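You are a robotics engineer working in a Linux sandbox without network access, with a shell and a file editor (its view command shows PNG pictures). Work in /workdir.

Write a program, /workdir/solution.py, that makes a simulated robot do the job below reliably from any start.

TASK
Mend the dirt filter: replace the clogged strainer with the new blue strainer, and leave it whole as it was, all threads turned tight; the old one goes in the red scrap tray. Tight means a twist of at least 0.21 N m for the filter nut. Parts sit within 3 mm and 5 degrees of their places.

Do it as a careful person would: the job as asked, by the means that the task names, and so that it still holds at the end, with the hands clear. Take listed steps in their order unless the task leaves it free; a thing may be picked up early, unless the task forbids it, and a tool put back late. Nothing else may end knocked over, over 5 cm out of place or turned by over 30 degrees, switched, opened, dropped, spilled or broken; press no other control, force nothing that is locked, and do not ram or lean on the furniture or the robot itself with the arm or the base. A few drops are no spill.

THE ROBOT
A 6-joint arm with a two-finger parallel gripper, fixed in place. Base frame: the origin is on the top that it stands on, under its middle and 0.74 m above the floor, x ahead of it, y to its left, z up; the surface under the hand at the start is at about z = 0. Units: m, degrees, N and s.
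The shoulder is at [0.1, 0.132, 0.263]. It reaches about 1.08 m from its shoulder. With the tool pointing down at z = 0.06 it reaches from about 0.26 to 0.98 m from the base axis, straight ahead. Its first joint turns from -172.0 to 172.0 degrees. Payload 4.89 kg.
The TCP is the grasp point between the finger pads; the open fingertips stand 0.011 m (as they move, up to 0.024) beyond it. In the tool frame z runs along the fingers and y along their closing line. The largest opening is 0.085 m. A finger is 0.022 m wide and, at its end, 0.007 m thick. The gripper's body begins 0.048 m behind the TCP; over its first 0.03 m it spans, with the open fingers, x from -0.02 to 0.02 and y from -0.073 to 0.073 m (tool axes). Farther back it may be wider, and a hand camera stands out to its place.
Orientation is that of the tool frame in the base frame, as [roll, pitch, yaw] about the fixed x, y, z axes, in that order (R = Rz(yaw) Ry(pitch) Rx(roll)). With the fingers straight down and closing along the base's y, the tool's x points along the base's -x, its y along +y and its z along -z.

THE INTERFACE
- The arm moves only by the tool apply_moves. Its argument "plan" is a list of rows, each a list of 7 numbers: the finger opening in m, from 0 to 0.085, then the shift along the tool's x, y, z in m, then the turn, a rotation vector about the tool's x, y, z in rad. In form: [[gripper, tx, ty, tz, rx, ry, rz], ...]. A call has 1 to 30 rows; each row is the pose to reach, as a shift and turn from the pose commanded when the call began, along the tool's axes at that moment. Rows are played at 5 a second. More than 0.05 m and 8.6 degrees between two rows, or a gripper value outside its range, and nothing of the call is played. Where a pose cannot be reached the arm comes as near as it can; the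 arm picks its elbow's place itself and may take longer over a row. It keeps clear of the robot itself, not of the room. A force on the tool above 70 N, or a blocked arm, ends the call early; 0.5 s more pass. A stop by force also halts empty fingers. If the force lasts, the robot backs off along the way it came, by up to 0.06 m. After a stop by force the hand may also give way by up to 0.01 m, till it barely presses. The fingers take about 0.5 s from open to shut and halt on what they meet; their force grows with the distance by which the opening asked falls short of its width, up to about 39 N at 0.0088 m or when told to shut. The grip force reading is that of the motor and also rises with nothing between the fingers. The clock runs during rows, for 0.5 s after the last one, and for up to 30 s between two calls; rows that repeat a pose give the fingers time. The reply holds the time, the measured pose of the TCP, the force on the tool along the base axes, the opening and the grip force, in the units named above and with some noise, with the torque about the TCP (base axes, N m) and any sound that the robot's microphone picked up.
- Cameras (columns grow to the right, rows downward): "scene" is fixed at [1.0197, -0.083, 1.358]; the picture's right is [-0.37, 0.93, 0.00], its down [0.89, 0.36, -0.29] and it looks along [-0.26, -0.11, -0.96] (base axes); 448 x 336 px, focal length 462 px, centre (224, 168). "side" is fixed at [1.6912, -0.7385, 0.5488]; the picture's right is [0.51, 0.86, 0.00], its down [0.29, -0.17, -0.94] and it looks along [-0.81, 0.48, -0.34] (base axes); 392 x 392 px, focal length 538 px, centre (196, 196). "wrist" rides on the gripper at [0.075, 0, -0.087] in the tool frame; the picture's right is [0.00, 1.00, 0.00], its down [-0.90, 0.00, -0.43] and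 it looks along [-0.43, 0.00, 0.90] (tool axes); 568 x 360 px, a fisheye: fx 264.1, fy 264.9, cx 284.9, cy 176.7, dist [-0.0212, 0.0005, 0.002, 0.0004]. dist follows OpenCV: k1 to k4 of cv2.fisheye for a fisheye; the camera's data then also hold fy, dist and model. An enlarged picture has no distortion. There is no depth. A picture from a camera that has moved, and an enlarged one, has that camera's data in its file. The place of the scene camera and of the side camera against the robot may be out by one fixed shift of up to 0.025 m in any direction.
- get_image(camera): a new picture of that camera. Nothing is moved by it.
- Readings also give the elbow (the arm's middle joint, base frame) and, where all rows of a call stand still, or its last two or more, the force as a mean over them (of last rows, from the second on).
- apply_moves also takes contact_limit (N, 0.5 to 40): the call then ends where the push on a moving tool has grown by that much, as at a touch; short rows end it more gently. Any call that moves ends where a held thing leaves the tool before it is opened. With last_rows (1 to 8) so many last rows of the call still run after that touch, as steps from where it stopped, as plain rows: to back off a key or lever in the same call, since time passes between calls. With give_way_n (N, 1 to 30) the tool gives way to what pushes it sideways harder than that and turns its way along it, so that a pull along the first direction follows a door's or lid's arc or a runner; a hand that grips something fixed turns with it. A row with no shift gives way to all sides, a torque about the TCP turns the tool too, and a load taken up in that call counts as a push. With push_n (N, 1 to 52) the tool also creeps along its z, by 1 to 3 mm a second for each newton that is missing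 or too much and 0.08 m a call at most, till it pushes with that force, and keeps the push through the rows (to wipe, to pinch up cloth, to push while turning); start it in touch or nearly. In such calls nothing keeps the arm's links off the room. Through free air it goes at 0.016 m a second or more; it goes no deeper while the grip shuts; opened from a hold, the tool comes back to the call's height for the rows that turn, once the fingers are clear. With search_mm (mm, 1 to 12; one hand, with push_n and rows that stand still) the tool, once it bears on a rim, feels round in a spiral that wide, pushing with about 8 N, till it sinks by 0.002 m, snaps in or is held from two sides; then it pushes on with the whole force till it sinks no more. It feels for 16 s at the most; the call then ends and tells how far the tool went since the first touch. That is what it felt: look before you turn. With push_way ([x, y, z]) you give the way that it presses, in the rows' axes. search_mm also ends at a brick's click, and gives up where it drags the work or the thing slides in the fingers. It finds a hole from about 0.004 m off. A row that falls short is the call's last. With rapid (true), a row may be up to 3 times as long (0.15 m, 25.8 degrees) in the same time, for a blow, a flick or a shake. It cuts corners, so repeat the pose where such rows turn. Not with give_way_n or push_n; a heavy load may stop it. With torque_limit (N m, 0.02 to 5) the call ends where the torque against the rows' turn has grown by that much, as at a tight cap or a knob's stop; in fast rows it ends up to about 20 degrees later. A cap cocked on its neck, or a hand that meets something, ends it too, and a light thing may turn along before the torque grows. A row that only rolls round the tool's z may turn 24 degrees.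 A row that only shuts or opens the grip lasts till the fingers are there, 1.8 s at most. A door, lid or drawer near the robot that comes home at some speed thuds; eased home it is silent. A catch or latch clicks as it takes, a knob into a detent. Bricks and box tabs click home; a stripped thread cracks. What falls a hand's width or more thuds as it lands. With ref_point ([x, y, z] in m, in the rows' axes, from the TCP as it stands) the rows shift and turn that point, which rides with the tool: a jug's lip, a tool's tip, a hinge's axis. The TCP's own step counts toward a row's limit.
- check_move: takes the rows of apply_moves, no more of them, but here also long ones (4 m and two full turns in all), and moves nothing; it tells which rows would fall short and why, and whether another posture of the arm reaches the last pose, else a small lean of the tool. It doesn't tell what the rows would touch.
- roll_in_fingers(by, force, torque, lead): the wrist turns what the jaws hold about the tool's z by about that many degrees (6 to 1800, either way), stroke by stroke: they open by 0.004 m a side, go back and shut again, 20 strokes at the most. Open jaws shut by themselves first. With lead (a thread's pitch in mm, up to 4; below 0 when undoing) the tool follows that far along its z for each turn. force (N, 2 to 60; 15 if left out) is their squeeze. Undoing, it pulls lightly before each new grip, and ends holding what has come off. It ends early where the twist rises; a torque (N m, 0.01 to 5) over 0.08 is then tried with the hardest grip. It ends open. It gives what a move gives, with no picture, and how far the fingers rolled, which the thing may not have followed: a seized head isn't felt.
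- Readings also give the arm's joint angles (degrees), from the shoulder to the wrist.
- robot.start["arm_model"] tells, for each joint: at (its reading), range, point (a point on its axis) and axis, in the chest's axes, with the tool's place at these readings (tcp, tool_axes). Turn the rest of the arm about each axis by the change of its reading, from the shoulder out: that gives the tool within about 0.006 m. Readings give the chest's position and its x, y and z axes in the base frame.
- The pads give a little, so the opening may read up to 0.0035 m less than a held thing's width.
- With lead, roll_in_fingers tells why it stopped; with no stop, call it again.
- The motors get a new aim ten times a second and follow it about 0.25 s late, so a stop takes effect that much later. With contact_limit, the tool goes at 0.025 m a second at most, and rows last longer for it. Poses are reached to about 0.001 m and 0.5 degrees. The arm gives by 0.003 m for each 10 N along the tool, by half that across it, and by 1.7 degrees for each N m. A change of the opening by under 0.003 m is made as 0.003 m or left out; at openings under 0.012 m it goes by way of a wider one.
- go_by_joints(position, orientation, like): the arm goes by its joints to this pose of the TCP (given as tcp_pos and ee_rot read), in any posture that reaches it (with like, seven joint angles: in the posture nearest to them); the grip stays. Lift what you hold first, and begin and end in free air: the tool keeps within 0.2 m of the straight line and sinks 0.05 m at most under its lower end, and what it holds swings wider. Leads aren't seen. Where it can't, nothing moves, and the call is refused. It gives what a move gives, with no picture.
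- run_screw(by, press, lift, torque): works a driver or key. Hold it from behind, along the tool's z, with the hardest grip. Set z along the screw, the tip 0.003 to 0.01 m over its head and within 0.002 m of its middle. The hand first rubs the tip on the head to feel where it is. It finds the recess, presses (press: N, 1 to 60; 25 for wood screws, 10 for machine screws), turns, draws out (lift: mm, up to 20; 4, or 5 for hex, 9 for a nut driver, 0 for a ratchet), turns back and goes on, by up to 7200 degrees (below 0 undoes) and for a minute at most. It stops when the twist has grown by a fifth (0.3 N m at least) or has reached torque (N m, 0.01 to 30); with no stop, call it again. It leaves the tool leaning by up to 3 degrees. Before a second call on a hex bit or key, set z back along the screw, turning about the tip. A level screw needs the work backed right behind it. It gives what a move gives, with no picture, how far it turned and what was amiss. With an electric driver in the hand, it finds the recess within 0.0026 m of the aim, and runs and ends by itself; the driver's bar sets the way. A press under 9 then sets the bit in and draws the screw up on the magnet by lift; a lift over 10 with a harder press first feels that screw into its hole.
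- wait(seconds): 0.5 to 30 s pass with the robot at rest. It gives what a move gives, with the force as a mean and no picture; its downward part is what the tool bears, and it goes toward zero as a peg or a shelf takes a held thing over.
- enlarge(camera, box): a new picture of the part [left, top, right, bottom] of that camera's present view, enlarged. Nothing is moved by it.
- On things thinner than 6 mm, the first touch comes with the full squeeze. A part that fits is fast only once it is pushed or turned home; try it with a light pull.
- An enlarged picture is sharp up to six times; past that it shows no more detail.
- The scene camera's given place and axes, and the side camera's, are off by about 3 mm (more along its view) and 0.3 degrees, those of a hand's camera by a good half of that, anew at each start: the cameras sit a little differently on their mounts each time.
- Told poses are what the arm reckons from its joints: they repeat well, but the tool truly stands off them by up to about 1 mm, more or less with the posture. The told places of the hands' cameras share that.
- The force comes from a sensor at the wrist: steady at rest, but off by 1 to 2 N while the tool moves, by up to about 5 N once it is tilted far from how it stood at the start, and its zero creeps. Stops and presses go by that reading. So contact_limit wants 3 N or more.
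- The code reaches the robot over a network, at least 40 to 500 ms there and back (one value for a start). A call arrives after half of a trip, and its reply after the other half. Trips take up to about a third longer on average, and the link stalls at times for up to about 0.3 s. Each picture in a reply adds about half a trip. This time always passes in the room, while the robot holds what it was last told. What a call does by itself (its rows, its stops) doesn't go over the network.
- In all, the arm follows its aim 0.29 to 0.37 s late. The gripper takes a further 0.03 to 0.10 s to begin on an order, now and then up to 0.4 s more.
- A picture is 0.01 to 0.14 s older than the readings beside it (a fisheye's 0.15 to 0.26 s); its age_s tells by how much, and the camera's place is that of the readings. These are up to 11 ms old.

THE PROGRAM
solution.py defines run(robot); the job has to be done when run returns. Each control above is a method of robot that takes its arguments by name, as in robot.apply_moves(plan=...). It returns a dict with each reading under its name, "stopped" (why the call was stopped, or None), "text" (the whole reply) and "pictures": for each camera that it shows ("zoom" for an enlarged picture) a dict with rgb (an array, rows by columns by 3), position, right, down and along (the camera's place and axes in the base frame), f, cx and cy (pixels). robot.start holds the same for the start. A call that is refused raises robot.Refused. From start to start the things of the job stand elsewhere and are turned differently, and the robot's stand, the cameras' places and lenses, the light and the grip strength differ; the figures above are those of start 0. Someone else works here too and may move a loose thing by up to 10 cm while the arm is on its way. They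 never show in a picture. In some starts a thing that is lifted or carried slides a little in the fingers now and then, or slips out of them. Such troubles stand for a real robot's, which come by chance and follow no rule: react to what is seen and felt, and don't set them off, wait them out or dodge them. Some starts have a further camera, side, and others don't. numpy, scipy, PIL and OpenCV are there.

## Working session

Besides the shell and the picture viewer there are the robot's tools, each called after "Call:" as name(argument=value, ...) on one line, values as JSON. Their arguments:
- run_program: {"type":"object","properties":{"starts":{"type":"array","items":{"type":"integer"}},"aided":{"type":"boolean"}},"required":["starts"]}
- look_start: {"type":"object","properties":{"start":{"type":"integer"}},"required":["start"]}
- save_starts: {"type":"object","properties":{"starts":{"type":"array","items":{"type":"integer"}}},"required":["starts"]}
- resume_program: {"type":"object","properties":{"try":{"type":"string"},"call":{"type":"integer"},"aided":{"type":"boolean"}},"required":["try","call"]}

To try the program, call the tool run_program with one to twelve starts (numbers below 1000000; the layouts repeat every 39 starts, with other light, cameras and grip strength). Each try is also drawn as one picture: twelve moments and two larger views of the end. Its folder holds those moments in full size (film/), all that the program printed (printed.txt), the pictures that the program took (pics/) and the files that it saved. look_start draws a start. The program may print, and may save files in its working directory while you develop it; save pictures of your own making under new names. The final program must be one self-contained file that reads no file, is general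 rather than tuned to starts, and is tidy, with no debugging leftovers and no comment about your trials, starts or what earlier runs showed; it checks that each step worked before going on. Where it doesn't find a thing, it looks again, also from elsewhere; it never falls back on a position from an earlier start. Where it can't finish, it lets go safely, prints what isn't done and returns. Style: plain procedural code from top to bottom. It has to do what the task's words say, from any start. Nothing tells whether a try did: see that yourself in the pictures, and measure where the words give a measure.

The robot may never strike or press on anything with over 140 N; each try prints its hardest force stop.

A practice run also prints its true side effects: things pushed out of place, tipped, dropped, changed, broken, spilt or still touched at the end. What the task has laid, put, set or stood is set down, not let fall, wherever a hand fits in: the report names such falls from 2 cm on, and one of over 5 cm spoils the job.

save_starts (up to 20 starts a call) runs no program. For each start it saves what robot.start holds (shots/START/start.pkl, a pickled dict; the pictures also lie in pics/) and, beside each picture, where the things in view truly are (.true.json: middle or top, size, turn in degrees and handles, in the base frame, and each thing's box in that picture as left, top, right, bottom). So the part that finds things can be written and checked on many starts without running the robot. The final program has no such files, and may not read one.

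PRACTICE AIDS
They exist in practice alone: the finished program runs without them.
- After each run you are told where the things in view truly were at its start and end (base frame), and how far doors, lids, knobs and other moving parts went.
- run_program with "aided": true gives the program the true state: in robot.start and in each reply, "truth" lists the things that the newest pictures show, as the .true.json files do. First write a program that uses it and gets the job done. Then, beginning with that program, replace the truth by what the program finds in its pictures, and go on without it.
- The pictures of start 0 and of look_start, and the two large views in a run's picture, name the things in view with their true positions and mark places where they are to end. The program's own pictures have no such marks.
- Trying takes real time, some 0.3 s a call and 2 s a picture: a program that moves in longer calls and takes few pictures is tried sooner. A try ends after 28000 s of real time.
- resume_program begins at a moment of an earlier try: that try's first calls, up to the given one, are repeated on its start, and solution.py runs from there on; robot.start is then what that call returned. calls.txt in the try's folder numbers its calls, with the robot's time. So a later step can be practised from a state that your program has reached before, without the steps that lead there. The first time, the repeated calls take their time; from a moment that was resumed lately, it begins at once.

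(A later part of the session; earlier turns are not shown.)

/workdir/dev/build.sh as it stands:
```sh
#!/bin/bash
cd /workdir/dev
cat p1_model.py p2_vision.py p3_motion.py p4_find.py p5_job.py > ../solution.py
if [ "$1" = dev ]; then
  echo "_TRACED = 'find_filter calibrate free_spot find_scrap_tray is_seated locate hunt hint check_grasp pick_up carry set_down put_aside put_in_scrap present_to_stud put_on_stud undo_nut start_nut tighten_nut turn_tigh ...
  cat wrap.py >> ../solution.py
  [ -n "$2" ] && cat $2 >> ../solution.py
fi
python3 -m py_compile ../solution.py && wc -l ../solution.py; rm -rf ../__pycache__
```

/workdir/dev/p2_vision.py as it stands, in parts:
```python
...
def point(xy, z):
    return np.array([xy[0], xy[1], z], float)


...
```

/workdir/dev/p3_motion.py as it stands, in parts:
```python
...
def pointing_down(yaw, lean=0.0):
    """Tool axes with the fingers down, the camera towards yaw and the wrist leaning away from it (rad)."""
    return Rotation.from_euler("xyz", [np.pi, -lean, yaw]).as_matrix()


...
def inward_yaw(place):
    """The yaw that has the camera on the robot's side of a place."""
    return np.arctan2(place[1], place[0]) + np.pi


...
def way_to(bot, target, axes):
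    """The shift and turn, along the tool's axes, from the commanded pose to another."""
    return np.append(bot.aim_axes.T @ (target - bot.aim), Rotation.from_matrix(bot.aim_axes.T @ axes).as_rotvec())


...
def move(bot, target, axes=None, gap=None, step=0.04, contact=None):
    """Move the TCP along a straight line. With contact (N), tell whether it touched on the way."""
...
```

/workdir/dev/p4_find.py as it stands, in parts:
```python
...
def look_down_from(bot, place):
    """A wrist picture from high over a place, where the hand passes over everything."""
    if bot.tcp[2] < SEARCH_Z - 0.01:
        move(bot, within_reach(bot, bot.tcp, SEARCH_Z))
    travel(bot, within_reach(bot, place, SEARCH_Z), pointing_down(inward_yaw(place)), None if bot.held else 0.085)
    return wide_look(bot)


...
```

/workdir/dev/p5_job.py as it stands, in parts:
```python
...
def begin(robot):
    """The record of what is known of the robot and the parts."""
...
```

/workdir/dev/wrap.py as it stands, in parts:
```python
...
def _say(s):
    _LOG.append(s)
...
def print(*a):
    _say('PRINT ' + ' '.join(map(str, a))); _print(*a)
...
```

```bash
cd /workdir && grep -n -B14 -A12 "slipped out" runs/012_start10/log.txt | head -60 | cut -c1-420; echo ------; grep -n -B8 -A10 "slipped out" runs/012_start7/log.txt | head -40| cut -c1-420; echo -----;  grep -l "slipped" runs/010*/log.txt; grep -n -B8 -A10 "slipped out" runs/010*/log.txt | head -30| cut -c1-420
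```

```text
80-> pick_up ['seal collar']
81-> locate ['seal collar']
82-  #63 t=109.2 n=2 p=[0.6165, -0.0571, 0.2991] r=[179.8, 0.0, 174.6] j7=-14.4 F=[0.0, 0.2, 0.0] Tz=0.0 g=0.0488 ff=0.0 
83-  #64 t=110.8 n=4 p=[0.6168, -0.0566, 0.1751] r=[179.8, -0.1, 174.6] j7=-14.4 F=[0.4, -0.6, 0.2] Tz=0.0 g=0.0488 ff=0.0 
84-  #66 enlarge {'camera': 'wrist', 'box': [240, 139, 329, 228]} 
85-    ring (array([ 0.6169, -0.0565,  0.1228]), array([ 0., -0.]), 1.0)
86-< locate [ 0.6169 -0.0565  0.1138] 
87-  #67 t=113.1 n=1 p=[0.6164, -0.0568, 0.1529] r=[179.8, -0.1, 174.6] j7=-14.4 F=[0.0, 0.0, 0.3] Tz=0.0 g=0.0488 ff=0.2 
88-  #68 t=114.5 n=3 p=[0.6167, -0.0569, 0.1394] r=[179.8, 0.0, 174.6] j7=-14.4 F=[0.2, 0.0, 0.3] Tz=0.01 g=0.0488 ff=0.0 
89-  #69 t=116.4 n=1 p=[0.6166, -0.0568, 0.1393] r=[179.8, 0.0, 174.6] j7=-14.4 F=[0.18, 0.13, 0.18] Tz=0.0 g=0.0241 ff=19.4 
90-> put_aside ['seal collar']
91-> carry [array([0.7244, 0.0634, 0.    ])]
92-  #70 t=117.6 n=2 p=[0.6167, -0.0569, 0.1695] r=[179.8, 0.0, 174.6] j7=-14.4 F=[0.1, 0.5, -0.7] Tz=-0.01 g=0.0241 ff=18.6 
93-  #71 t=119.5 n=6 p=[0.7096, 0.0472, 0.169] r=[-179.9, -0.2, 174.6] j7=-2.3 F=[-0.3, 0.0, -0.1] Tz=-0.01 g=0.0191 ff=0.0 ['heard: thud', 'stopped in row 6: the held thing left the tool; the commanded pose is now the measured one']
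94:! carry: Mishap the seal collar slipped out of the fingers
95:! put_aside: Mishap the seal collar slipped out of the fingers
96:PRINT the seal collar slipped out of the fingers; trying again
97-> back_off []
98-  #72 t=120.7 n=2 p=[0.7093, 0.0469, 0.2096] r=[-179.9, -0.2, 174.6] j7=-2.3 F=[0.3, -0.3, -0.3] Tz=-0.01 g=0.0191 ff=0.1 
99-> pick_up ['seal collar']
100-> locate ['seal collar']
101-  #73 t=122.1 n=3 p=[0.7093, 0.0473, 0.1049] r=[-179.9, -0.2, 174.6] j7=-2.3 F=[0.5, 0.0, -0.2] Tz=0.0 g=0.0492 ff=0.2 
102-  #75 enlarge {'camera': 'wrist', 'box': [244, 117, 326, 199]} [('seal collar', [0.67, 0.003, 0.012], 90)]
103-    ring None
104-> hunt ['seal collar']
105-  #76 t=125.6 n=7 p=[0.7097, 0.0471, 0.3601] r=[-179.9, -0.1, 174.6] j7=-2.3 F=[0.4, -0.2, -0.6] Tz=-0.01 g=0.0492 ff=0.0 
106-  #77 t=126.8 n=2 p=[0.7095, 0.0471, 0.3601] r=[-180.0, -0.2, -176.1] j7=-11.6 F=[0.2, 0.4, -0.5] Tz=0.0 g=0.0851 ff=0.1 
107-  #78 get_image {'camera': 'wrist'} 
108-  #80 enlarge {'camera': 'wrist', 'box': [228, 48, 288, 108]} 
------
186-    ring (array([0.0015, 0.5441, 0.0914]), array([-0.,  0.]), 0.99)
187-< locate [0.0015 0.5441 0.0454] 
188-  #130 t=187.1 n=2 p=[0.0011, 0.5438, 0.1208] r=[179.9, 0.3, -90.3] j7=-7.8 F=[0.4, -0.2, 0.3] Tz=0.0 g=0.0588 ff=0.1 
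189-  #131 t=188.9 n=6 p=[0.0018, 0.5441, 0.0932] r=[179.9, 0.3, -90.3] j7=-7.9 F=[0.2, -0.4, 0.5] Tz=0.01 g=0.0588 ff=0.0 
190-  #132 t=190.1 n=1 p=[0.0019, 0.5441, 0.0932] r=[179.9, 0.3, -90.3] j7=-7.9 F=[0.24, -0.08, 0.67] Tz=0.01 g=0.0357 ff=23.1 
191-> put_in_scrap ['clogged strainer']
192-> carry [array([0.2743, 0.8597, 0.2   ])]
193-  #133 t=191.5 n=4 p=[0.0015, 0.5438, 0.1902] r=[-179.9, 0.1, -90.3] j7=-7.7 F=[-0.2, 0.0, -1.0] Tz=-0.02 g=0.0301 ff=0.0 ['stopped in row 4: the held thing left the tool; the commanded pose is now the measured one']
194:! carry: Mishap the clogged strainer slipped out of the fingers
195:! put_in_scrap: Mishap the clogged strainer slipped out of the fingers
196:PRINT the clogged strainer slipped out of the fingers; trying again
197-> back_off []
198-  #134 t=192.4 n=1 p=[0.0018, 0.5437, 0.2101] r=[-179.9, 0.1, -90.3] j7=-7.7 F=[0.6, 0.1, -0.3] Tz=-0.02 g=0.0301 ff=0.0 
199-> pick_up ['clogged strainer']
200-> locate ['clogged strainer']
201-  #135 t=193.9 n=1 p=[0.0015, 0.5434, 0.175] r=[-179.9, 0.1, -90.3] j7=-7.7 F=[0.1, 0.1, 0.2] Tz=0.01 g=0.0588 ff=0.0 
202-  #137 enlarge {'camera': 'wrist', 'box': [238, 120, 330, 212]} 
203-    ring (array([0.0022, 0.5441, 0.0911]), array([-0.,  0.]), 0.95)
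204-< locate [0.0022 0.5441 0.0451] 
205-  #138 t=196.3 n=2 p=[0.0019, 0.5439, 0.1206] r=[-179.9, 0.0, -90.3] j7=-7.8 F=[0.5, -0.1, -0.4] Tz=0.01 g=0.0588 ff=0.1 
206-  #139 t=198.2 n=6 p=[0.0021, 0.5441, 0.0928] r=[-179.9, 0.1, -90.3] j7=-7.8 F=[0.7, 0.0, 0.0] Tz=0.0 g=0.0588 ff=0.0 
-----
runs/010_start1/log.txt
runs/010_start1/log.txt-196-    ring (array([ 0.6087, -0.0892,  0.0909]), array([-0.,  0.]), 0.94)
runs/010_start1/log.txt-197-< locate [ 0.6087 -0.0892  0.0449] 
runs/010_start1/log.txt-198-  #122 t=215.9 n=2 p=[0.6087, -0.0892, 0.1212] r=[179.8, -0.2, 171.5] j7=-14.7 F=[-1.0, -0.1, -0.9] Tz=0.01 g=0.0588 ff=0.1 
runs/010_start1/log.txt-199-  #123 t=218.2 n=6 p=[0.6088, -0.0893, 0.0929] r=[-179.7, -0.1, 171.5] j7=-14.5 F=[-0.2, 0.2, -0.4] Tz=0.02 g=0.0588 ff=0.1 
runs/010_start1/log.txt-200-  #124 t=220.0 n=1 p=[0.6086, -0.0892, 0.0929] r=[-179.8, 0.4, 171.5] j7=-14.6 F=[-0.88, -0.35, -0.15] Tz=0.02 g=0.0357 ff=20.6 
runs/010_start1/log.txt-201-> put_in_scrap ['clogged strainer']
runs/010_start1/log.txt-202-> carry [array([ 0.8927, -0.278 ,  0.2   ])]
runs/010_start1/log.txt-203-  #125 t=221.8 n=4 p=[0.6093, -0.0895, 0.1921] r=[-179.7, 0.2, 171.5] j7=-14.5 F=[-0.4, -0.3, -0.6] Tz=0.0 g=0.0303 ff=0.0 ['stopped in row 4: the held thing left the tool; the commanded pose is now the measured one']
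runs/010_start1/log.txt:204:! carry: Mishap the clogged strainer slipped out of the fingers
runs/010_start1/log.txt:205:! put_in_scrap: Mishap the clogged strainer slipped out of the fingers
runs/010_start1/log.txt:206:PRINT the clogged strainer slipped out of the fingers; trying again
runs/010_start1/log.txt-207-> back_off []
runs/010_start1/log.txt-208-  #126 t=223.0 n=1 p=[0.609, -0.0892, 0.21] r=[-179.7, 0.1, 171.5] j7=-14.5 F=[-0.3, 0.2, -1.3] Tz=-0.01 g=0.0303 ff=0.0 
runs/010_start1/log.txt-209-> pick_up ['clogged strainer']
runs/010_start1/log.txt-210-> locate ['clogged strainer']
runs/010_start1/log.txt-211-  #127 t=224.2 n=1 p=[0.6093, -0.0893, 0.1759] r=[179.8, 0.0, 171.5] j7=-14.8 F=[-0.9, -0.9, -1.0] Tz=0.02 g=0.0597 ff=0.1 
runs/010_start1/log.txt-212-  #128 enlarge {'camera': 'wrist', 'box': [238, 115, 330, 207]} 
runs/010_start1/log.txt-213-    ring (array([ 0.6082, -0.0897,  0.091 ]), array([0., 0.]), 0.97)
runs/010_start1/log.txt-214-< locate [ 0.6082 -0.0897  0.045 ] 
runs/010_start1/log.txt-215-  #129 t=226.3 n=2 p=[0.6083, -0.0897, 0.1202] r=[179.8, 0.0, 171.5] j7=-14.8 F=[-0.1, -0.3, -0.3] Tz=0.02 g=0.0597 ff=0.1 
runs/010_start1/log.txt-216-  #130 t=228.5 n=6 p=[0.6081, -0.0902, 0.0927] r=[-179.7, 0.0, 171.5] j7=-14.7 F=[-0.7, 0.2, -0.3] Tz=0.0 g=0.0597 ff=0.1 
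```

View /workdir/runs/012_start10/film.png

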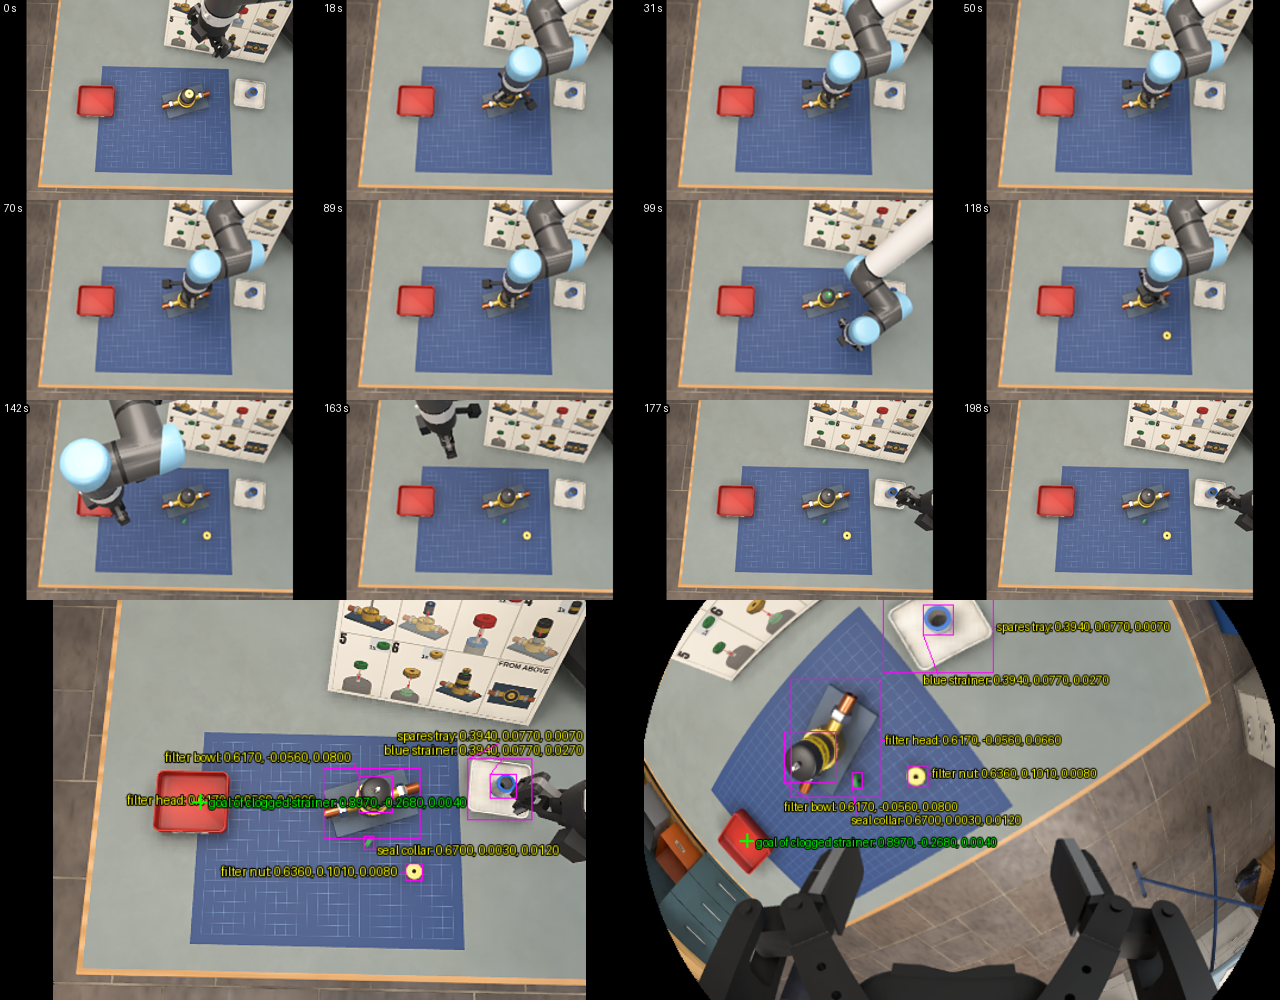

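```bash
cd /workdir && cat > dev/x2.py <<'E'
def _run(robot):
    bot = begin(robot)
    tr = {t['name']: t for t in robot.start['truth']}
    _say(str(robot.start['truth']))
    c = lambda t: np.array(t.get('centre', t.get('top')), float)
    stud = c(tr['filter head']); blue = c(tr['blue strainer']) if 'blue strainer' in tr else c(tr['spares tray'])
    look_down_from(bot, stud)
    move(bot, point(stud, 0.22))
    out = []
    for shift in ((0, 0),):
        for lean in (0, 10, 20, 30):
            line = f'lean {lean:2d}: '
            for off in range(-150, 151, 30):
                axes = pointing_down(inward_yaw(blue) + np.radians(off), np.radians(lean))
                rows = [[0.06, *map(float, way_to(bot, point(blue, z), axes))] for z in (0.2, 0.042)]
                t = robot.check_move(plan=rows)['text']
                line += ' ok  ' if 'every row' in t else (' ap' if 'another posture' in t else ' --') + ('1 ' if 'row 1' in t else '2 ')
            out.append(line)
    print(f'blue {blue}\n         ' + ''.join(f'{o:5d}' for o in range(-150, 151, 30)) + '\n' + '\n'.join(out))
E
dev/build.sh dev x2.py
```

```text
1044 ../solution.py
```

Call:
run_program(starts=[3,4,5,12,15,16,18,7], aided=true)

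```text
start 3: the program ran to its end; ended at 17 s after 47 calls; force stops 0; side effects: none; picture: runs/013_start3/film.png
truly, at the start (base frame, m): filter head middle [0.45, -0.19, 0.066], turned 127.0 degrees; blue strainer middle [0.3, -0.016, 0.027], turned 119.0 degrees; filter bowl middle [0.45, -0.19, 0.08], turned 127.0 degrees; seal collar middle [0.45, -0.19, 0.118], turned 127.0 degrees; filter nut middle [0.45, -0.19, 0.131], turned 127.0 degrees; scrap top [0.711, -0.463, 0.004], turned 129.0 degrees
truly, at the end (base frame, m): filter head middle [0.45, -0.19, 0.066], turned 127.0 degrees; blue strainer middle [0.3, -0.016, 0.027], turned 119.0 degrees; filter bowl middle [0.45, -0.19, 0.08], turned 127.0 degrees; seal collar middle [0.45, -0.19, 0.118], turned 127.0 degrees; filter nut middle [0.45, -0.19, 0.131], turned 127.0 degrees; scrap top [0.711, -0.463, 0.004], turned 129.0 degrees; dirt filter leaflet middle [0.291, -0.394, 0.133], turned 127.0 degrees; spares tray middle [0.3, -0.016, 0.007], turned 119.0 degrees; red scrap tray middle [0.711, -0.463, 0.015], turned 129.0 degrees
blue [ 0.3   -0.016  0.027]
          -150 -120  -90  -60  -30    0   30   60   90  120  150
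lean  0:  ap2  ap2  ap2  ap2  ap2  ap2  ap2  ap2  ap2  ap2  ap1 
lean 10:  ap2  ap2  ap2  --2  ok   ok   ok   --2  ap2  ap2  ap1 
lean 20:  --1  ap1  --2  ok   ok   ok   ok   ok   ap2  ap1  --1 
lean 30:  --1  ap1  --2  ok   ok   ok   ok   ok   --2  ap1  --1

start 4: the program ran to its end; ended at 10 s after 49 calls; force stops 0; side effects: none; picture: runs/013_start4/film.png
truly, at the start (base frame, m): filter head middle [0.253, -0.534, 0.066], turned 157.0 degrees; blue strainer middle [0.01, -0.355, 0.027], turned 124.0 degrees; filter bowl middle [0.253, -0.534, 0.08], turned 157.0 degrees; seal collar middle [0.253, -0.534, 0.118], turned 157.0 degrees; filter nut middle [0.253, -0.534, 0.131], turned 157.0 degrees; scrap top [0.522, -0.755, 0.004], turned 137.0 degrees; dirt filter leaflet middle [0.092, -0.764, 0.133], turned 130.0 degrees
truly, at the end (base frame, m): filter head middle [0.253, -0.534, 0.066], turned 157.0 degrees; blue strainer middle [0.01, -0.355, 0.027], turned 124.0 degrees; filter bowl middle [0.253, -0.534, 0.08], turned 157.0 degrees; seal collar middle [0.253, -0.534, 0.118], turned 157.0 degrees; filter nut middle [0.253, -0.534, 0.131], turned 157.0 degrees; scrap top [0.522, -0.755, 0.004], turned 137.0 degrees; dirt filter leaflet middle [0.092, -0.764, 0.133], turned 130.0 degrees; spares tray middle [0.01, -0.355, 0.007], turned 124.0 degrees; red scrap tray middle [0.522, -0.755, 0.015], turned 137.0 degrees
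blue [ 0.01  -0.355  0.027]
          -150 -120  -90  -60  -30    0   30   60   90  120  150
lean  0:  --1  --1  --1  --1  --1  --1  --1  --1  --1  --1  --1 
lean 10:  --1  --1  --1  --1  --1  --1  --1  --1  --1  --1  --1 
lean 20:  --1  --1  --1  --1  --1  --1  ok   ok   --2  --1  --1 
lean 30:  --1  --1  --1  --1  --1  --2  ok   ok   ok   --2  --1

start 5: the program ran to its end; ended at 7 s after 48 calls; force stops 0; side effects: none; picture: runs/013_start5/film.png
truly, at the start (base frame, m): filter head middle [0.509, 0.0, 0.066], turned 167.0 degrees; blue strainer middle [0.27, 0.114, 0.027], turned 143.0 degrees; filter bowl middle [0.509, 0.0, 0.08], turned 167.0 degrees; seal collar middle [0.509, 0.0, 0.118], turned 167.0 degrees; filter nut middle [0.509, 0.0, 0.131], turned 167.0 degrees; scrap top [0.801, -0.255, 0.004], turned 140.0 degrees; spares tray middle [0.27, 0.114, 0.007], turned 143.0 degrees
truly, at the end (base frame, m): filter head middle [0.509, 0.0, 0.066], turned 167.0 degrees; blue strainer middle [0.27, 0.114, 0.027], turned 143.0 degrees; filter bowl middle [0.509, 0.0, 0.08], turned 167.0 degrees; seal collar middle [0.509, 0.0, 0.118], turned 167.0 degrees; filter nut middle [0.509, 0.0, 0.131], turned 167.0 degrees; scrap top [0.801, -0.255, 0.004], turned 140.0 degrees; dirt filter leaflet middle [0.328, -0.254, 0.133], turned 127.0 degrees; spares tray middle [0.27, 0.114, 0.007], turned 143.0 degrees; red scrap tray middle [0.801, -0.255, 0.015], turned 140.0 degrees
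blue [0.27  0.114 0.027]
          -150 -120  -90  -60  -30    0   30   60   90  120  150
lean  0:  ap2  ap2  ap2  ap2  --2  ap2  ap2  ap2  ap2  ap2  ap1 
lean 10:  ap2  ap2  ap2  --2  --2  ok   ok   --2  ap2  ap2  ap2 
lean 20:  --1  ap1  ap2  ok   ok   ok   ok   ok   --2  ap2  --1 
lean 30:  --1  ap1  --2  ok   ok   ok   ok   ok   --2  ap1  --1

start 12: the program ran to its end; ended at 11 s after 49 calls; force stops 0; side effects: none; picture: runs/013_start12/film.png
truly, at the start (base frame, m): filter head middle [0.267, -0.464, 0.066], turned 127.0 degrees; blue strainer middle [0.067, -0.327, 0.027], turned 123.0 degrees; filter bowl middle [0.267, -0.464, 0.08], turned 127.0 degrees; seal collar middle [0.267, -0.464, 0.118], turned 127.0 degrees; filter nut middle [0.267, -0.464, 0.131], turned 127.0 degrees; scrap top [0.525, -0.74, 0.004], turned 132.0 degrees; spares tray middle [0.067, -0.327, 0.007], turned 123.0 degrees; dirt filter leaflet middle [-0.028, -0.543, 0.133], turned 143.0 degrees
truly, at the end (base frame, m): filter head middle [0.267, -0.464, 0.066], turned 127.0 degrees; blue strainer middle [0.067, -0.327, 0.027], turned 123.0 degrees; filter bowl middle [0.267, -0.464, 0.08], turned 127.0 degrees; seal collar middle [0.267, -0.464, 0.118], turned 127.0 degrees; filter nut middle [0.267, -0.464, 0.131], turned 127.0 degrees; scrap top [0.525, -0.74, 0.004], turned 132.0 degrees; spares tray middle [0.067, -0.327, 0.007], turned 123.0 degrees; dirt filter leaflet middle [-0.028, -0.543, 0.133], turned 143.0 degrees; red scrap tray middle [0.525, -0.74, 0.015], turned 132.0 degrees
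blue [ 0.067 -0.327  0.027]
          -150 -120  -90  -60  -30    0   30   60   90  120  150
lean  0:  --1  --1  --1  --1  --1  --1  --1  --1  --1  --1  --1 
lean 10:  --1  --1  --1  --1  --1  --1  --2  ok   ok   --2  --1 
lean 20:  --1  --1  --1  --1  --1  ok   ok   ok   ok   ap2  --1 
lean 30:  --1  --1  --1  --1  --2  ok   ok   ok   ok   --2  --1

start 15: the program ran to its end; ended at 7 s after 47 calls; force stops 0; side effects: none; picture: runs/013_start15/film.png
truly, at the start (base frame, m): filter head middle [0.23, -0.523, 0.066], turned 116.0 degrees; blue strainer middle [0.019, -0.411, 0.027], turned 137.0 degrees; filter bowl middle [0.23, -0.523, 0.08], turned 116.0 degrees; seal collar middle [0.23, -0.523, 0.118], turned 116.0 degrees; filter nut middle [0.23, -0.523, 0.131], turned 116.0 degrees; scrap top [0.505, -0.769, 0.004], turned 137.0 degrees
truly, at the end (base frame, m): filter head middle [0.23, -0.523, 0.066], turned 116.0 degrees; blue strainer middle [0.019, -0.411, 0.027], turned 137.0 degrees; filter bowl middle [0.23, -0.523, 0.08], turned 116.0 degrees; seal collar middle [0.23, -0.523, 0.118], turned 116.0 degrees; filter nut middle [0.23, -0.523, 0.131], turned 116.0 degrees; scrap top [0.505, -0.769, 0.004], turned 137.0 degrees; dirt filter leaflet middle [0.062, -0.715, 0.133], turned 143.0 degrees; spares tray middle [0.019, -0.411, 0.007], turned 137.0 degrees; red scrap tray middle [0.505, -0.769, 0.015], turned 137.0 degrees
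blue [ 0.019 -0.411  0.027]
          -150 -120  -90  -60  -30    0   30   60   90  120  150
lean  0:  --1  --1  --1  --1  --1  --1  --1  --1  --1  --1  ap1 
lean 10:  --1  --1  --1  --1  --2  --2  --2  ok   --1  --1  --1 
lean 20:  --1  --1  --1  --1  --1  --2  ok   ok   ok   ap1  --1 
lean 30:  --1  --1  --1  --1  --1  ok   ok   ok   ok   ok   --1

start 16: the program ran to its end; ended at 19 s after 48 calls; force stops 0; side effects: none; picture: runs/013_start16/film.png
truly, at the start (base frame, m): filter head middle [0.363, -0.474, 0.066], turned 91.0 degrees; blue strainer middle [0.259, -0.233, 0.027], turned 80.0 degrees; filter bowl middle [0.363, -0.474, 0.08], turned 91.0 degrees; seal collar middle [0.363, -0.474, 0.118], turned 91.0 degrees; filter nut middle [0.363, -0.474, 0.131], turned 91.0 degrees; scrap top [0.293, -0.853, 0.004], turned 88.0 degrees; dirt filter leaflet middle [0.001, -0.516, 0.133], turned 100.0 degrees; spares tray middle [0.259, -0.233, 0.007], turned 80.0 degrees
truly, at the end (base frame, m): filter head middle [0.363, -0.474, 0.066], turned 91.0 degrees; blue strainer middle [0.259, -0.233, 0.027], turned 80.0 degrees; filter bowl middle [0.363, -0.474, 0.08], turned 91.0 degrees; seal collar middle [0.363, -0.474, 0.118], turned 91.0 degrees; filter nut middle [0.363, -0.474, 0.131], turned 91.0 degrees; scrap top [0.293, -0.853, 0.004], turned 88.0 degrees; spares tray middle [0.259, -0.233, 0.007], turned 80.0 degrees; dirt filter leaflet middle [0.001, -0.516, 0.133], turned 100.0 degrees; red scrap tray middle [0.293, -0.853, 0.015], turned 88.0 degrees
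blue [ 0.259 -0.233  0.027]
          -150 -120  -90  -60  -30    0   30   60   90  120  150
lean  0:  ok   ok   ok   ok   ok   ok   ok   ok   ok   ok   ap1 
lean 10:  --2  ok   ok   ok   ok   ok   ok   ok   ok   --2  ap1 
lean 20:  ap2  ok   ok   ok   ok   ok   ok   ok   ok   --2  ap1 
lean 30:  ap2  ok   ok   ok   ok   ok   ok   ok   ok   --2  ap1

start 18: the program ran to its end; ended at 28 s after 49 calls; force stops 0; side effects: none; picture: runs/013_start18/film.png
truly, at the start (base frame, m): filter head middle [0.445, -0.218, 0.066], turned 161.0 degrees; blue strainer middle [0.193, -0.231, 0.027], turned 166.0 degrees; filter bowl middle [0.445, -0.218, 0.08], turned 161.0 degrees; seal collar middle [0.445, -0.218, 0.118], turned 161.0 degrees; filter nut middle [0.445, -0.218, 0.131], turned 161.0 degrees; scrap top [0.838, -0.233, 0.004], turned 174.0 degrees; dirt filter leaflet middle [0.323, -0.494, 0.133], turned -176.0 degrees; spares tray middle [0.193, -0.231, 0.007], turned 166.0 degrees
truly, at the end (base frame, m): filter head middle [0.445, -0.218, 0.066], turned 161.0 degrees; blue strainer middle [0.193, -0.231, 0.027], turned 166.0 degrees; filter bowl middle [0.445, -0.218, 0.08], turned 161.0 degrees; seal collar middle [0.445, -0.218, 0.118], turned 161.0 degrees; filter nut middle [0.445, -0.218, 0.131], turned 161.0 degrees; scrap top [0.838, -0.233, 0.004], turned 174.0 degrees; dirt filter leaflet middle [0.323, -0.494, 0.133], turned -176.0 degrees; spares tray middle [0.193, -0.231, 0.007], turned 166.0 degrees; red scrap tray middle [0.838, -0.233, 0.015], turned 174.0 degrees
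blue [ 0.193 -0.231  0.027]
          -150 -120  -90  -60  -30    0   30   60   90  120  150
lean  0:  --2  --2  --2  --2  --2  --2  --2  --2  --2  --2  ap1 
lean 10:  ap2  --2  --2  --2  ok   ok   ok   ok   --2  --2  --1 
lean 20:  --2  --2  --2  --2  ok   ok   ok   ok   --2  --2  --1 
lean 30:  --1  --2  --2  --2  ok   ok   ok   ok   --2  --1  --1

start 7: the program ran to its end; ended at 13 s after 49 calls; force stops 0; side effects: none; picture: runs/013_start7/film.png
truly, at the start (base frame, m): filter head middle [0.002, 0.544, 0.066], turned -116.0 degrees; blue strainer middle [-0.064, 0.334, 0.027], turned -115.0 degrees; filter bowl middle [0.002, 0.544, 0.08], turned -116.0 degrees; seal collar middle [0.002, 0.544, 0.118], turned -116.0 degrees; filter nut middle [0.002, 0.544, 0.131], turned -116.0 degrees; scrap top [0.275, 0.864, 0.004], turned -128.0 degrees; dirt filter leaflet middle [0.226, 0.379, 0.133], turned -128.0 degrees
truly, at the end (base frame, m): filter head middle [0.002, 0.544, 0.066], turned -116.0 degrees; blue strainer middle [-0.064, 0.334, 0.027], turned -115.0 degrees; filter bowl middle [0.002, 0.544, 0.08], turned -116.0 degrees; seal collar middle [0.002, 0.544, 0.118], turned -116.0 degrees; filter nut middle [0.002, 0.544, 0.131], turned -116.0 degrees; scrap top [0.275, 0.864, 0.004], turned -128.0 degrees; dirt filter leaflet middle [0.226, 0.379, 0.133], turned -128.0 degrees; spares tray middle [-0.064, 0.334, 0.007], turned -115.0 degrees
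blue [-0.064  0.334  0.027]
          -150 -120  -90  -60  -30    0   30   60   90  120  150
lean  0:  ap1  ap1  ap1  ap1  ap1  ap1  ap1  ap1  ap1  ap1  ap1 
lean 10:  ap1  ap1  ok   ok   ok   ok   ok   ok   ap1  ap1  ap1 
lean 20:  --1  ap1  ok   ok   ok   ok   ok   ok   ap1  ap1  ap1 
lean 30:  ap1  ap1  ok   ok   ok   ok   ok   ok   ok   ap1  ap1
```

```bash
cd /workdir; for s in 1 3 5 6 7 8 9 11 12 13; do echo "== $s"; awk '/> put_on_stud|> start_nut/{name=$0} /ring /{last=$0} /< check_grasp/{if(name!="")print name, last, $0}' runs/012_start$s/log.txt | sed 's/array//g; s/> put_on_stud//; s/> start_nut//; s/< check_grasp//' | cut -c1-220; done
```

```text
== 1
 ['blue strainer']     ring (([ 0.6088, -0.0898,  0.1895]), ([-0.1, -0. ]), 0.94)  True {'top': ([-0.001 , -0.0003,  0.0025]), 'axis': ([ 0.0014,  0.0004, -1.    ])}
 ['ring magnet']     ring (([ 0.608 , -0.089 ,  0.1554]), ([ 0.1, -0. ]), 0.98)  True {'top': ([-0.0002,  0.0001,  0.0148]), 'axis': ([ 0.0004, -0.    , -1.    ])}
 ['bowl']     ring (([ 0.608 , -0.0889,  0.2117]), ([0.4, 0. ]), 0.92)  True {'top': ([ 0.0001, -0.    , -0.0059]), 'axis': ([-0.0004,  0.0006, -1.    ])}
 ['seal collar']     ring (([ 0.609 , -0.0888,  0.1521]), ([ 0.4, -0. ]), 0.95)  True {'top': ([-0.0006,  0.0002,  0.0172]), 'axis': ([-0.001 ,  0.0008, -1.    ])}
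 ['nut']     ring (([ 0.6074, -0.0892,  0.1571]), ([ 0.7, -0.6]), 0.99)  True {'top': ([ 0.0002, -0.    ,  0.0122]), 'axis': ([ 0.0021, -0.0012, -1.    ])}
== 3
 ['blue strainer']     ring (([ 0.4497, -0.1903,  0.1822]), ([-0.7, -0.2]), 0.97)  True {'top': ([-0.0019,  0.0001,  0.0095]), 'axis': ([ 0.2095, -0.0012, -0.9778])}
 ['ring magnet']     ring (([ 0.4501, -0.1899,  0.1557]), ([-0.3, -0.4]), 0.93)  True {'top': ([-0.    ,  0.0001,  0.0149]), 'axis': ([-0.0014, -0.0024, -1.    ])}
 ['bowl']     ring (([ 0.4515, -0.1897,  0.212 ]), ([ 0.4, -0.2]), 0.93)  True {'top': ([-0.0009,  0.0006, -0.0063]), 'axis': ([ 0.0012,  0.0016, -1.    ])}
 ['seal collar']     ring (([ 0.4507, -0.1902,  0.1529]), ([ 0.3, -0.1]), 0.93)  True {'top': ([-0.0002, -0.    ,  0.0166]), 'axis': ([-0.002 , -0.0012, -1.    ])}
 ['nut']     ring (([ 0.4507, -0.1891,  0.1601]), ([ 0.5, -1.5]), 1.0)  True {'top': ([-0.0014, -0.0004,  0.0091]), 'axis': ([ 0.0012,  0.0024, -1.    ])}
== 5
 ['blue strainer']     ring (([0.5078, 0.0006, 0.1896]), ([-0.6,  0.1]), 0.84)  True {'top': ([ 0.0003, -0.    ,  0.002 ]), 'axis': ([ 0.2067, -0.    , -0.9784])}
 ['ring magnet']     ring (([0.509 , 0.0011, 0.155 ]), ([-0.6, -0.4]), 0.95)  True {'top': ([-0.    ,  0.0002,  0.0149]), 'axis': ([ 0.0012, -0.0012, -1.    ])}
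 ['bowl']     ring (([0.508 , 0.0012, 0.2112]), ([ 0.3, -0.1]), 0.94)  True {'top': ([ 0.0002, -0.0003, -0.0055]), 'axis': ([-0.0008, -0.0012, -1.    ])}
 ['seal collar']     ring (([0.509 , 0.0011, 0.1526]), ([0.2, 0.1]), 0.94)  True {'top': ([-0.0003,  0.0002,  0.0166]), 'axis': ([-0.    , -0.0012, -1.    ])}
 ['nut']     ring (([0.5086, 0.0012, 0.1593]), ([ 1.3, -0.8]), 1.0)  True {'top': ([-0.0002, -0.0001,  0.0095]), 'axis': ([ 0.0024,  0.0012, -1.    ])}
== 6
 ['blue strainer']     ring (([0.6057, 0.0005, 0.1902]), ([ 0.4, -0.5]), 0.89)  True {'top': ([ 0.0006, -0.0003,  0.0015]), 'axis': ([ 0.0002, -0.0012, -1.    ])}
 ['ring magnet']     ring (([0.6061, 0.0008, 0.1555]), ([0.3, 0.3]), 0.97)  True {'top': ([-0.    ,  0.0001,  0.0154]), 'axis': ([-0.0004,  0.0041, -1.    ])}
 ['bowl']     ring (([0.6061, 0.0009, 0.2115]), ([ 0.2, -0. ]), 0.92)  True {'top': ([-0.0004,  0.0001, -0.0059]), 'axis': ([-0.0006,  0.0014, -1.    ])}
 ['seal collar']     ring (([0.6061, 0.0005, 0.1521]), ([ 0.3, -0. ]), 0.94)  True {'top': ([ 0.0001, -0.0001,  0.017 ]), 'axis': ([-0.0021,  0.0012, -1.    ])}
 ['nut']     ring (([0.6061, 0.001 , 0.1584]), ([ 0.8, -0.2]), 0.97)  True {'top': ([-0.0004, -0.0002,  0.011 ]), 'axis': ([ 0., -0., -1.])}
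== 7
 ['blue strainer']     ring (([0.0013, 0.5439, 0.19  ]), ([-0.2, -0.4]), 0.94)  True {'top': ([-0.0004, -0.0001,  0.0016]), 'axis': ([ 0.2063, -0.0013, -0.9785])}
 ['ring magnet']     ring (([0.0011, 0.5431, 0.1552]), ([-0.2, -0.6]), 0.93)  True {'top': ([-0.   , -0.   ,  0.015]), 'axis': ([ 0.0012,  0.0008, -1.    ])}
 ['bowl']     ring (([0.002 , 0.5436, 0.2105]), ([-0. ,  0.2]), 0.9)  True {'top': ([ 0.0003,  0.0001, -0.0055]), 'axis': ([ 0.0008,  0.    , -1.    ])}
 ['seal collar']     ring (([0.0021, 0.544 , 0.1528]), ([-0.1,  0.3]), 0.9)  True {'top': ([-0.0004,  0.0001,  0.0167]), 'axis': ([ 0.0004,  0.    , -1.    ])}
 ['nut']     ring (([0.0013, 0.5428, 0.1593]), ([0.9, 0.8]), 1.0)  True {'top': ([-0.0014, -0.0001,  0.0099]), 'axis': ([ 0.0002,  0.    , -1.    ])}
== 8
 ['blue strainer']     ring (([ 0.5733, -0.0214,  0.1892]), ([ 0.4, -0.2]), 0.97)  True {'top': ([-0.0005,  0.0003,  0.0026]), 'axis': ([ 0.0002,  0.0031, -1.    ])}
 ['ring magnet']     ring (([ 0.5728, -0.0212,  0.1549]), ([-0. , -0.1]), 0.9)  True {'top': ([0.0004, 0.0005, 0.015 ]), 'axis': ([-0.0012,  0.0012, -1.    ])}
 ['bowl']     ring (([ 0.5721, -0.0217,  0.2111]), ([ 0.4, -0.1]), 0.97)  True {'top': ([ 0.0001,  0.0001, -0.0057]), 'axis': ([ 0.    , -0.0026, -1.    ])}
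 ['seal collar']     ring (([ 0.5727, -0.0217,  0.1534]), ([0.7, 0.1]), 0.86)  True {'top': ([-0.0003,  0.0002,  0.0163]), 'axis': ([-0.0012,  0.0036, -1.    ])}
 ['nut']     ring (([ 0.5716, -0.0216,  0.1591]), ([ 0.9, -0.5]), 0.97)  True {'top': ([-0.0003,  0.0002,  0.01  ]), 'axis': ([ 0.0014,  0.0012, -1.    ])}
== 9
 ['blue strainer']     ring (([ 0.494 , -0.0863,  0.1892]), ([-0.3, -0. ]), 0.95)  True {'top': ([-0.    ,  0.    ,  0.0025]), 'axis': ([ 0.2107,  0.    , -0.9776])}
 ['ring magnet']     ring (([ 0.4936, -0.0875,  0.1556]), ([0.2, 0. ]), 0.99)  True {'top': ([-0.    , -0.0001,  0.0152]), 'axis': ([-0.0008,  0.0024, -1.    ])}
 ['bowl']     ring (([ 0.4938, -0.0875,  0.2117]), ([0.2, 0. ]), 0.93)  True {'top': ([-0.   ,  0.   , -0.006]), 'axis': ([ 0.0008,  0.0024, -1.    ])}
 ['seal collar']     ring (([ 0.4934, -0.0869,  0.1523]), ([0.3, 0. ]), 0.98)  True {'top': ([0.0002, 0.0001, 0.0175]), 'axis': ([-0.002 ,  0.0003, -1.    ])}
 ['nut']     ring (([ 0.4932, -0.087 ,  0.1591]), ([ 0.9, -0.9]), 1.0)  True {'top': ([-0.0004,  0.0002,  0.0102]), 'axis': ([ 0.,  0., -1.])}
== 11
 ['blue strainer']     ring (([ 0.612, -0.099,  0.19 ]), ([-0.2, -0.1]), 0.89)  True {'top': ([0.0006, 0.0002, 0.0021]), 'axis': ([ 0.0026, -0.0012, -1.    ])}
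 ['ring magnet']     ring (([ 0.6116, -0.1001,  0.1549]), ([-0.3, -0.4]), 0.92)  True {'top': ([ 0.0004, -0.0001,  0.0151]), 'axis': ([-0.0012,  0.0024, -1.    ])}
 ['bowl']     ring (([ 0.6113, -0.0999,  0.2107]), ([-0.2, -0.1]), 0.94)  True {'top': ([-0.0001, -0.    , -0.0054]), 'axis': ([ 0.0014, -0.0016, -1.    ])}
 ['seal collar']     ring (([ 0.6116, -0.0997,  0.1522]), ([ 0. , -0.1]), 0.95)  True {'top': ([0.0002, 0.0002, 0.0168]), 'axis': ([ 0.0024, -0.    , -1.    ])}
 ['nut']     ring (([ 0.6115, -0.0996,  0.1587]), ([ 1.2, -1. ]), 0.96)  True {'top': ([-0.0002,  0.    ,  0.0111]), 'axis': ([ 0.0016,  0.0012, -1.    ])}
== 12
 ['blue strainer']     ring (([ 0.2667, -0.4654,  0.1872]), ([-7.9, -1.1]), 0.76)  False {'top': ([-0.0033, -0.0005,  0.0024]), 'axis': ([ 0.5905, -0.1431, -0.7942])}
 ['blue strainer']     ring (([ 0.0676, -0.3262,  0.1917]), ([ 8.6, -1.1]), 0.9)  False {'top': ([-0.0014, -0.0002,  0.0006]), 'axis': ([ 0.5503, -0.0025, -0.8349])}
 ['blue strainer']     ring (([ 0.2672, -0.4641,  0.1902]), ([ 0.2, -0.5]), 0.83)  True {'top': ([-0.0005,  0.    ,  0.0014]), 'axis': ([ 0.4071,  0.0022, -0.9134])}
 ['ring magnet']     ring (([ 0.2668, -0.4641,  0.155 ]), ([-0.1, -0.1]), 0.94)  True {'top': ([0.0002, 0.0002, 0.015 ]), 'axis': ([ 0.0014,  0.0012, -1.    ])}
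 ['bowl']     ring (([ 0.2664, -0.4637,  0.2114]), ([ 0.1, -0.1]), 0.91)  True {'top': ([ 0.0002, -0.0001, -0.0055]), 'axis': ([-0.001,  0.   , -1.   ])}
 ['seal collar']     ring (([ 0.2665, -0.4653,  0.1528]), ([ 0.1, -0.2]), 0.93)  True {'top': ([ 0.0002, -0.0003,  0.0164]), 'axis': ([-0.001 , -0.0016, -1.    ])}
 ['nut']     ring (([ 0.267 , -0.464 ,  0.1591]), ([-0.5, -1.3]), 0.97)  True {'top': ([-0.0007,  0.0001,  0.0102]), 'axis': ([ 0.0008,  0.0024, -1.    ])}
== 13
 ['blue strainer']     ring (([ 0.5662, -0.1654,  0.1909]), ([-0.1, -0.3]), 0.89)  True {'top': ([0.    , 0.0004, 0.0019]), 'axis': ([ 0.0026,  0.0036, -1.    ])}
 ['ring magnet']     ring (([ 0.5663, -0.1647,  0.1553]), ([0.1, 0.1]), 0.93)  True {'top': ([-0.0002,  0.0003,  0.0147]), 'axis': ([-0.    , -0.0024, -1.    ])}
 ['bowl']     ring (([ 0.5668, -0.1665,  0.2108]), ([0.4, 0. ]), 0.94)  True {'top': ([-0.0002,  0.0003, -0.0055]), 'axis': ([ 0.0012, -0.0016, -1.    ])}
 ['seal collar']     ring (([ 0.5677, -0.166 ,  0.1521]), ([0.4, 0.1]), 0.9)  True {'top': ([-0.0004,  0.0001,  0.0178]), 'axis': ([-0.0033,  0.0024, -1.    ])}
 ['nut']     ring (([ 0.566 , -0.166 ,  0.1591]), ([ 1.1, -1.2]), 1.0)  True {'top': ([-0.0004,  0.0005,  0.0099]), 'axis': ([ 0.0292, -0.0022, -0.9996])}
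```

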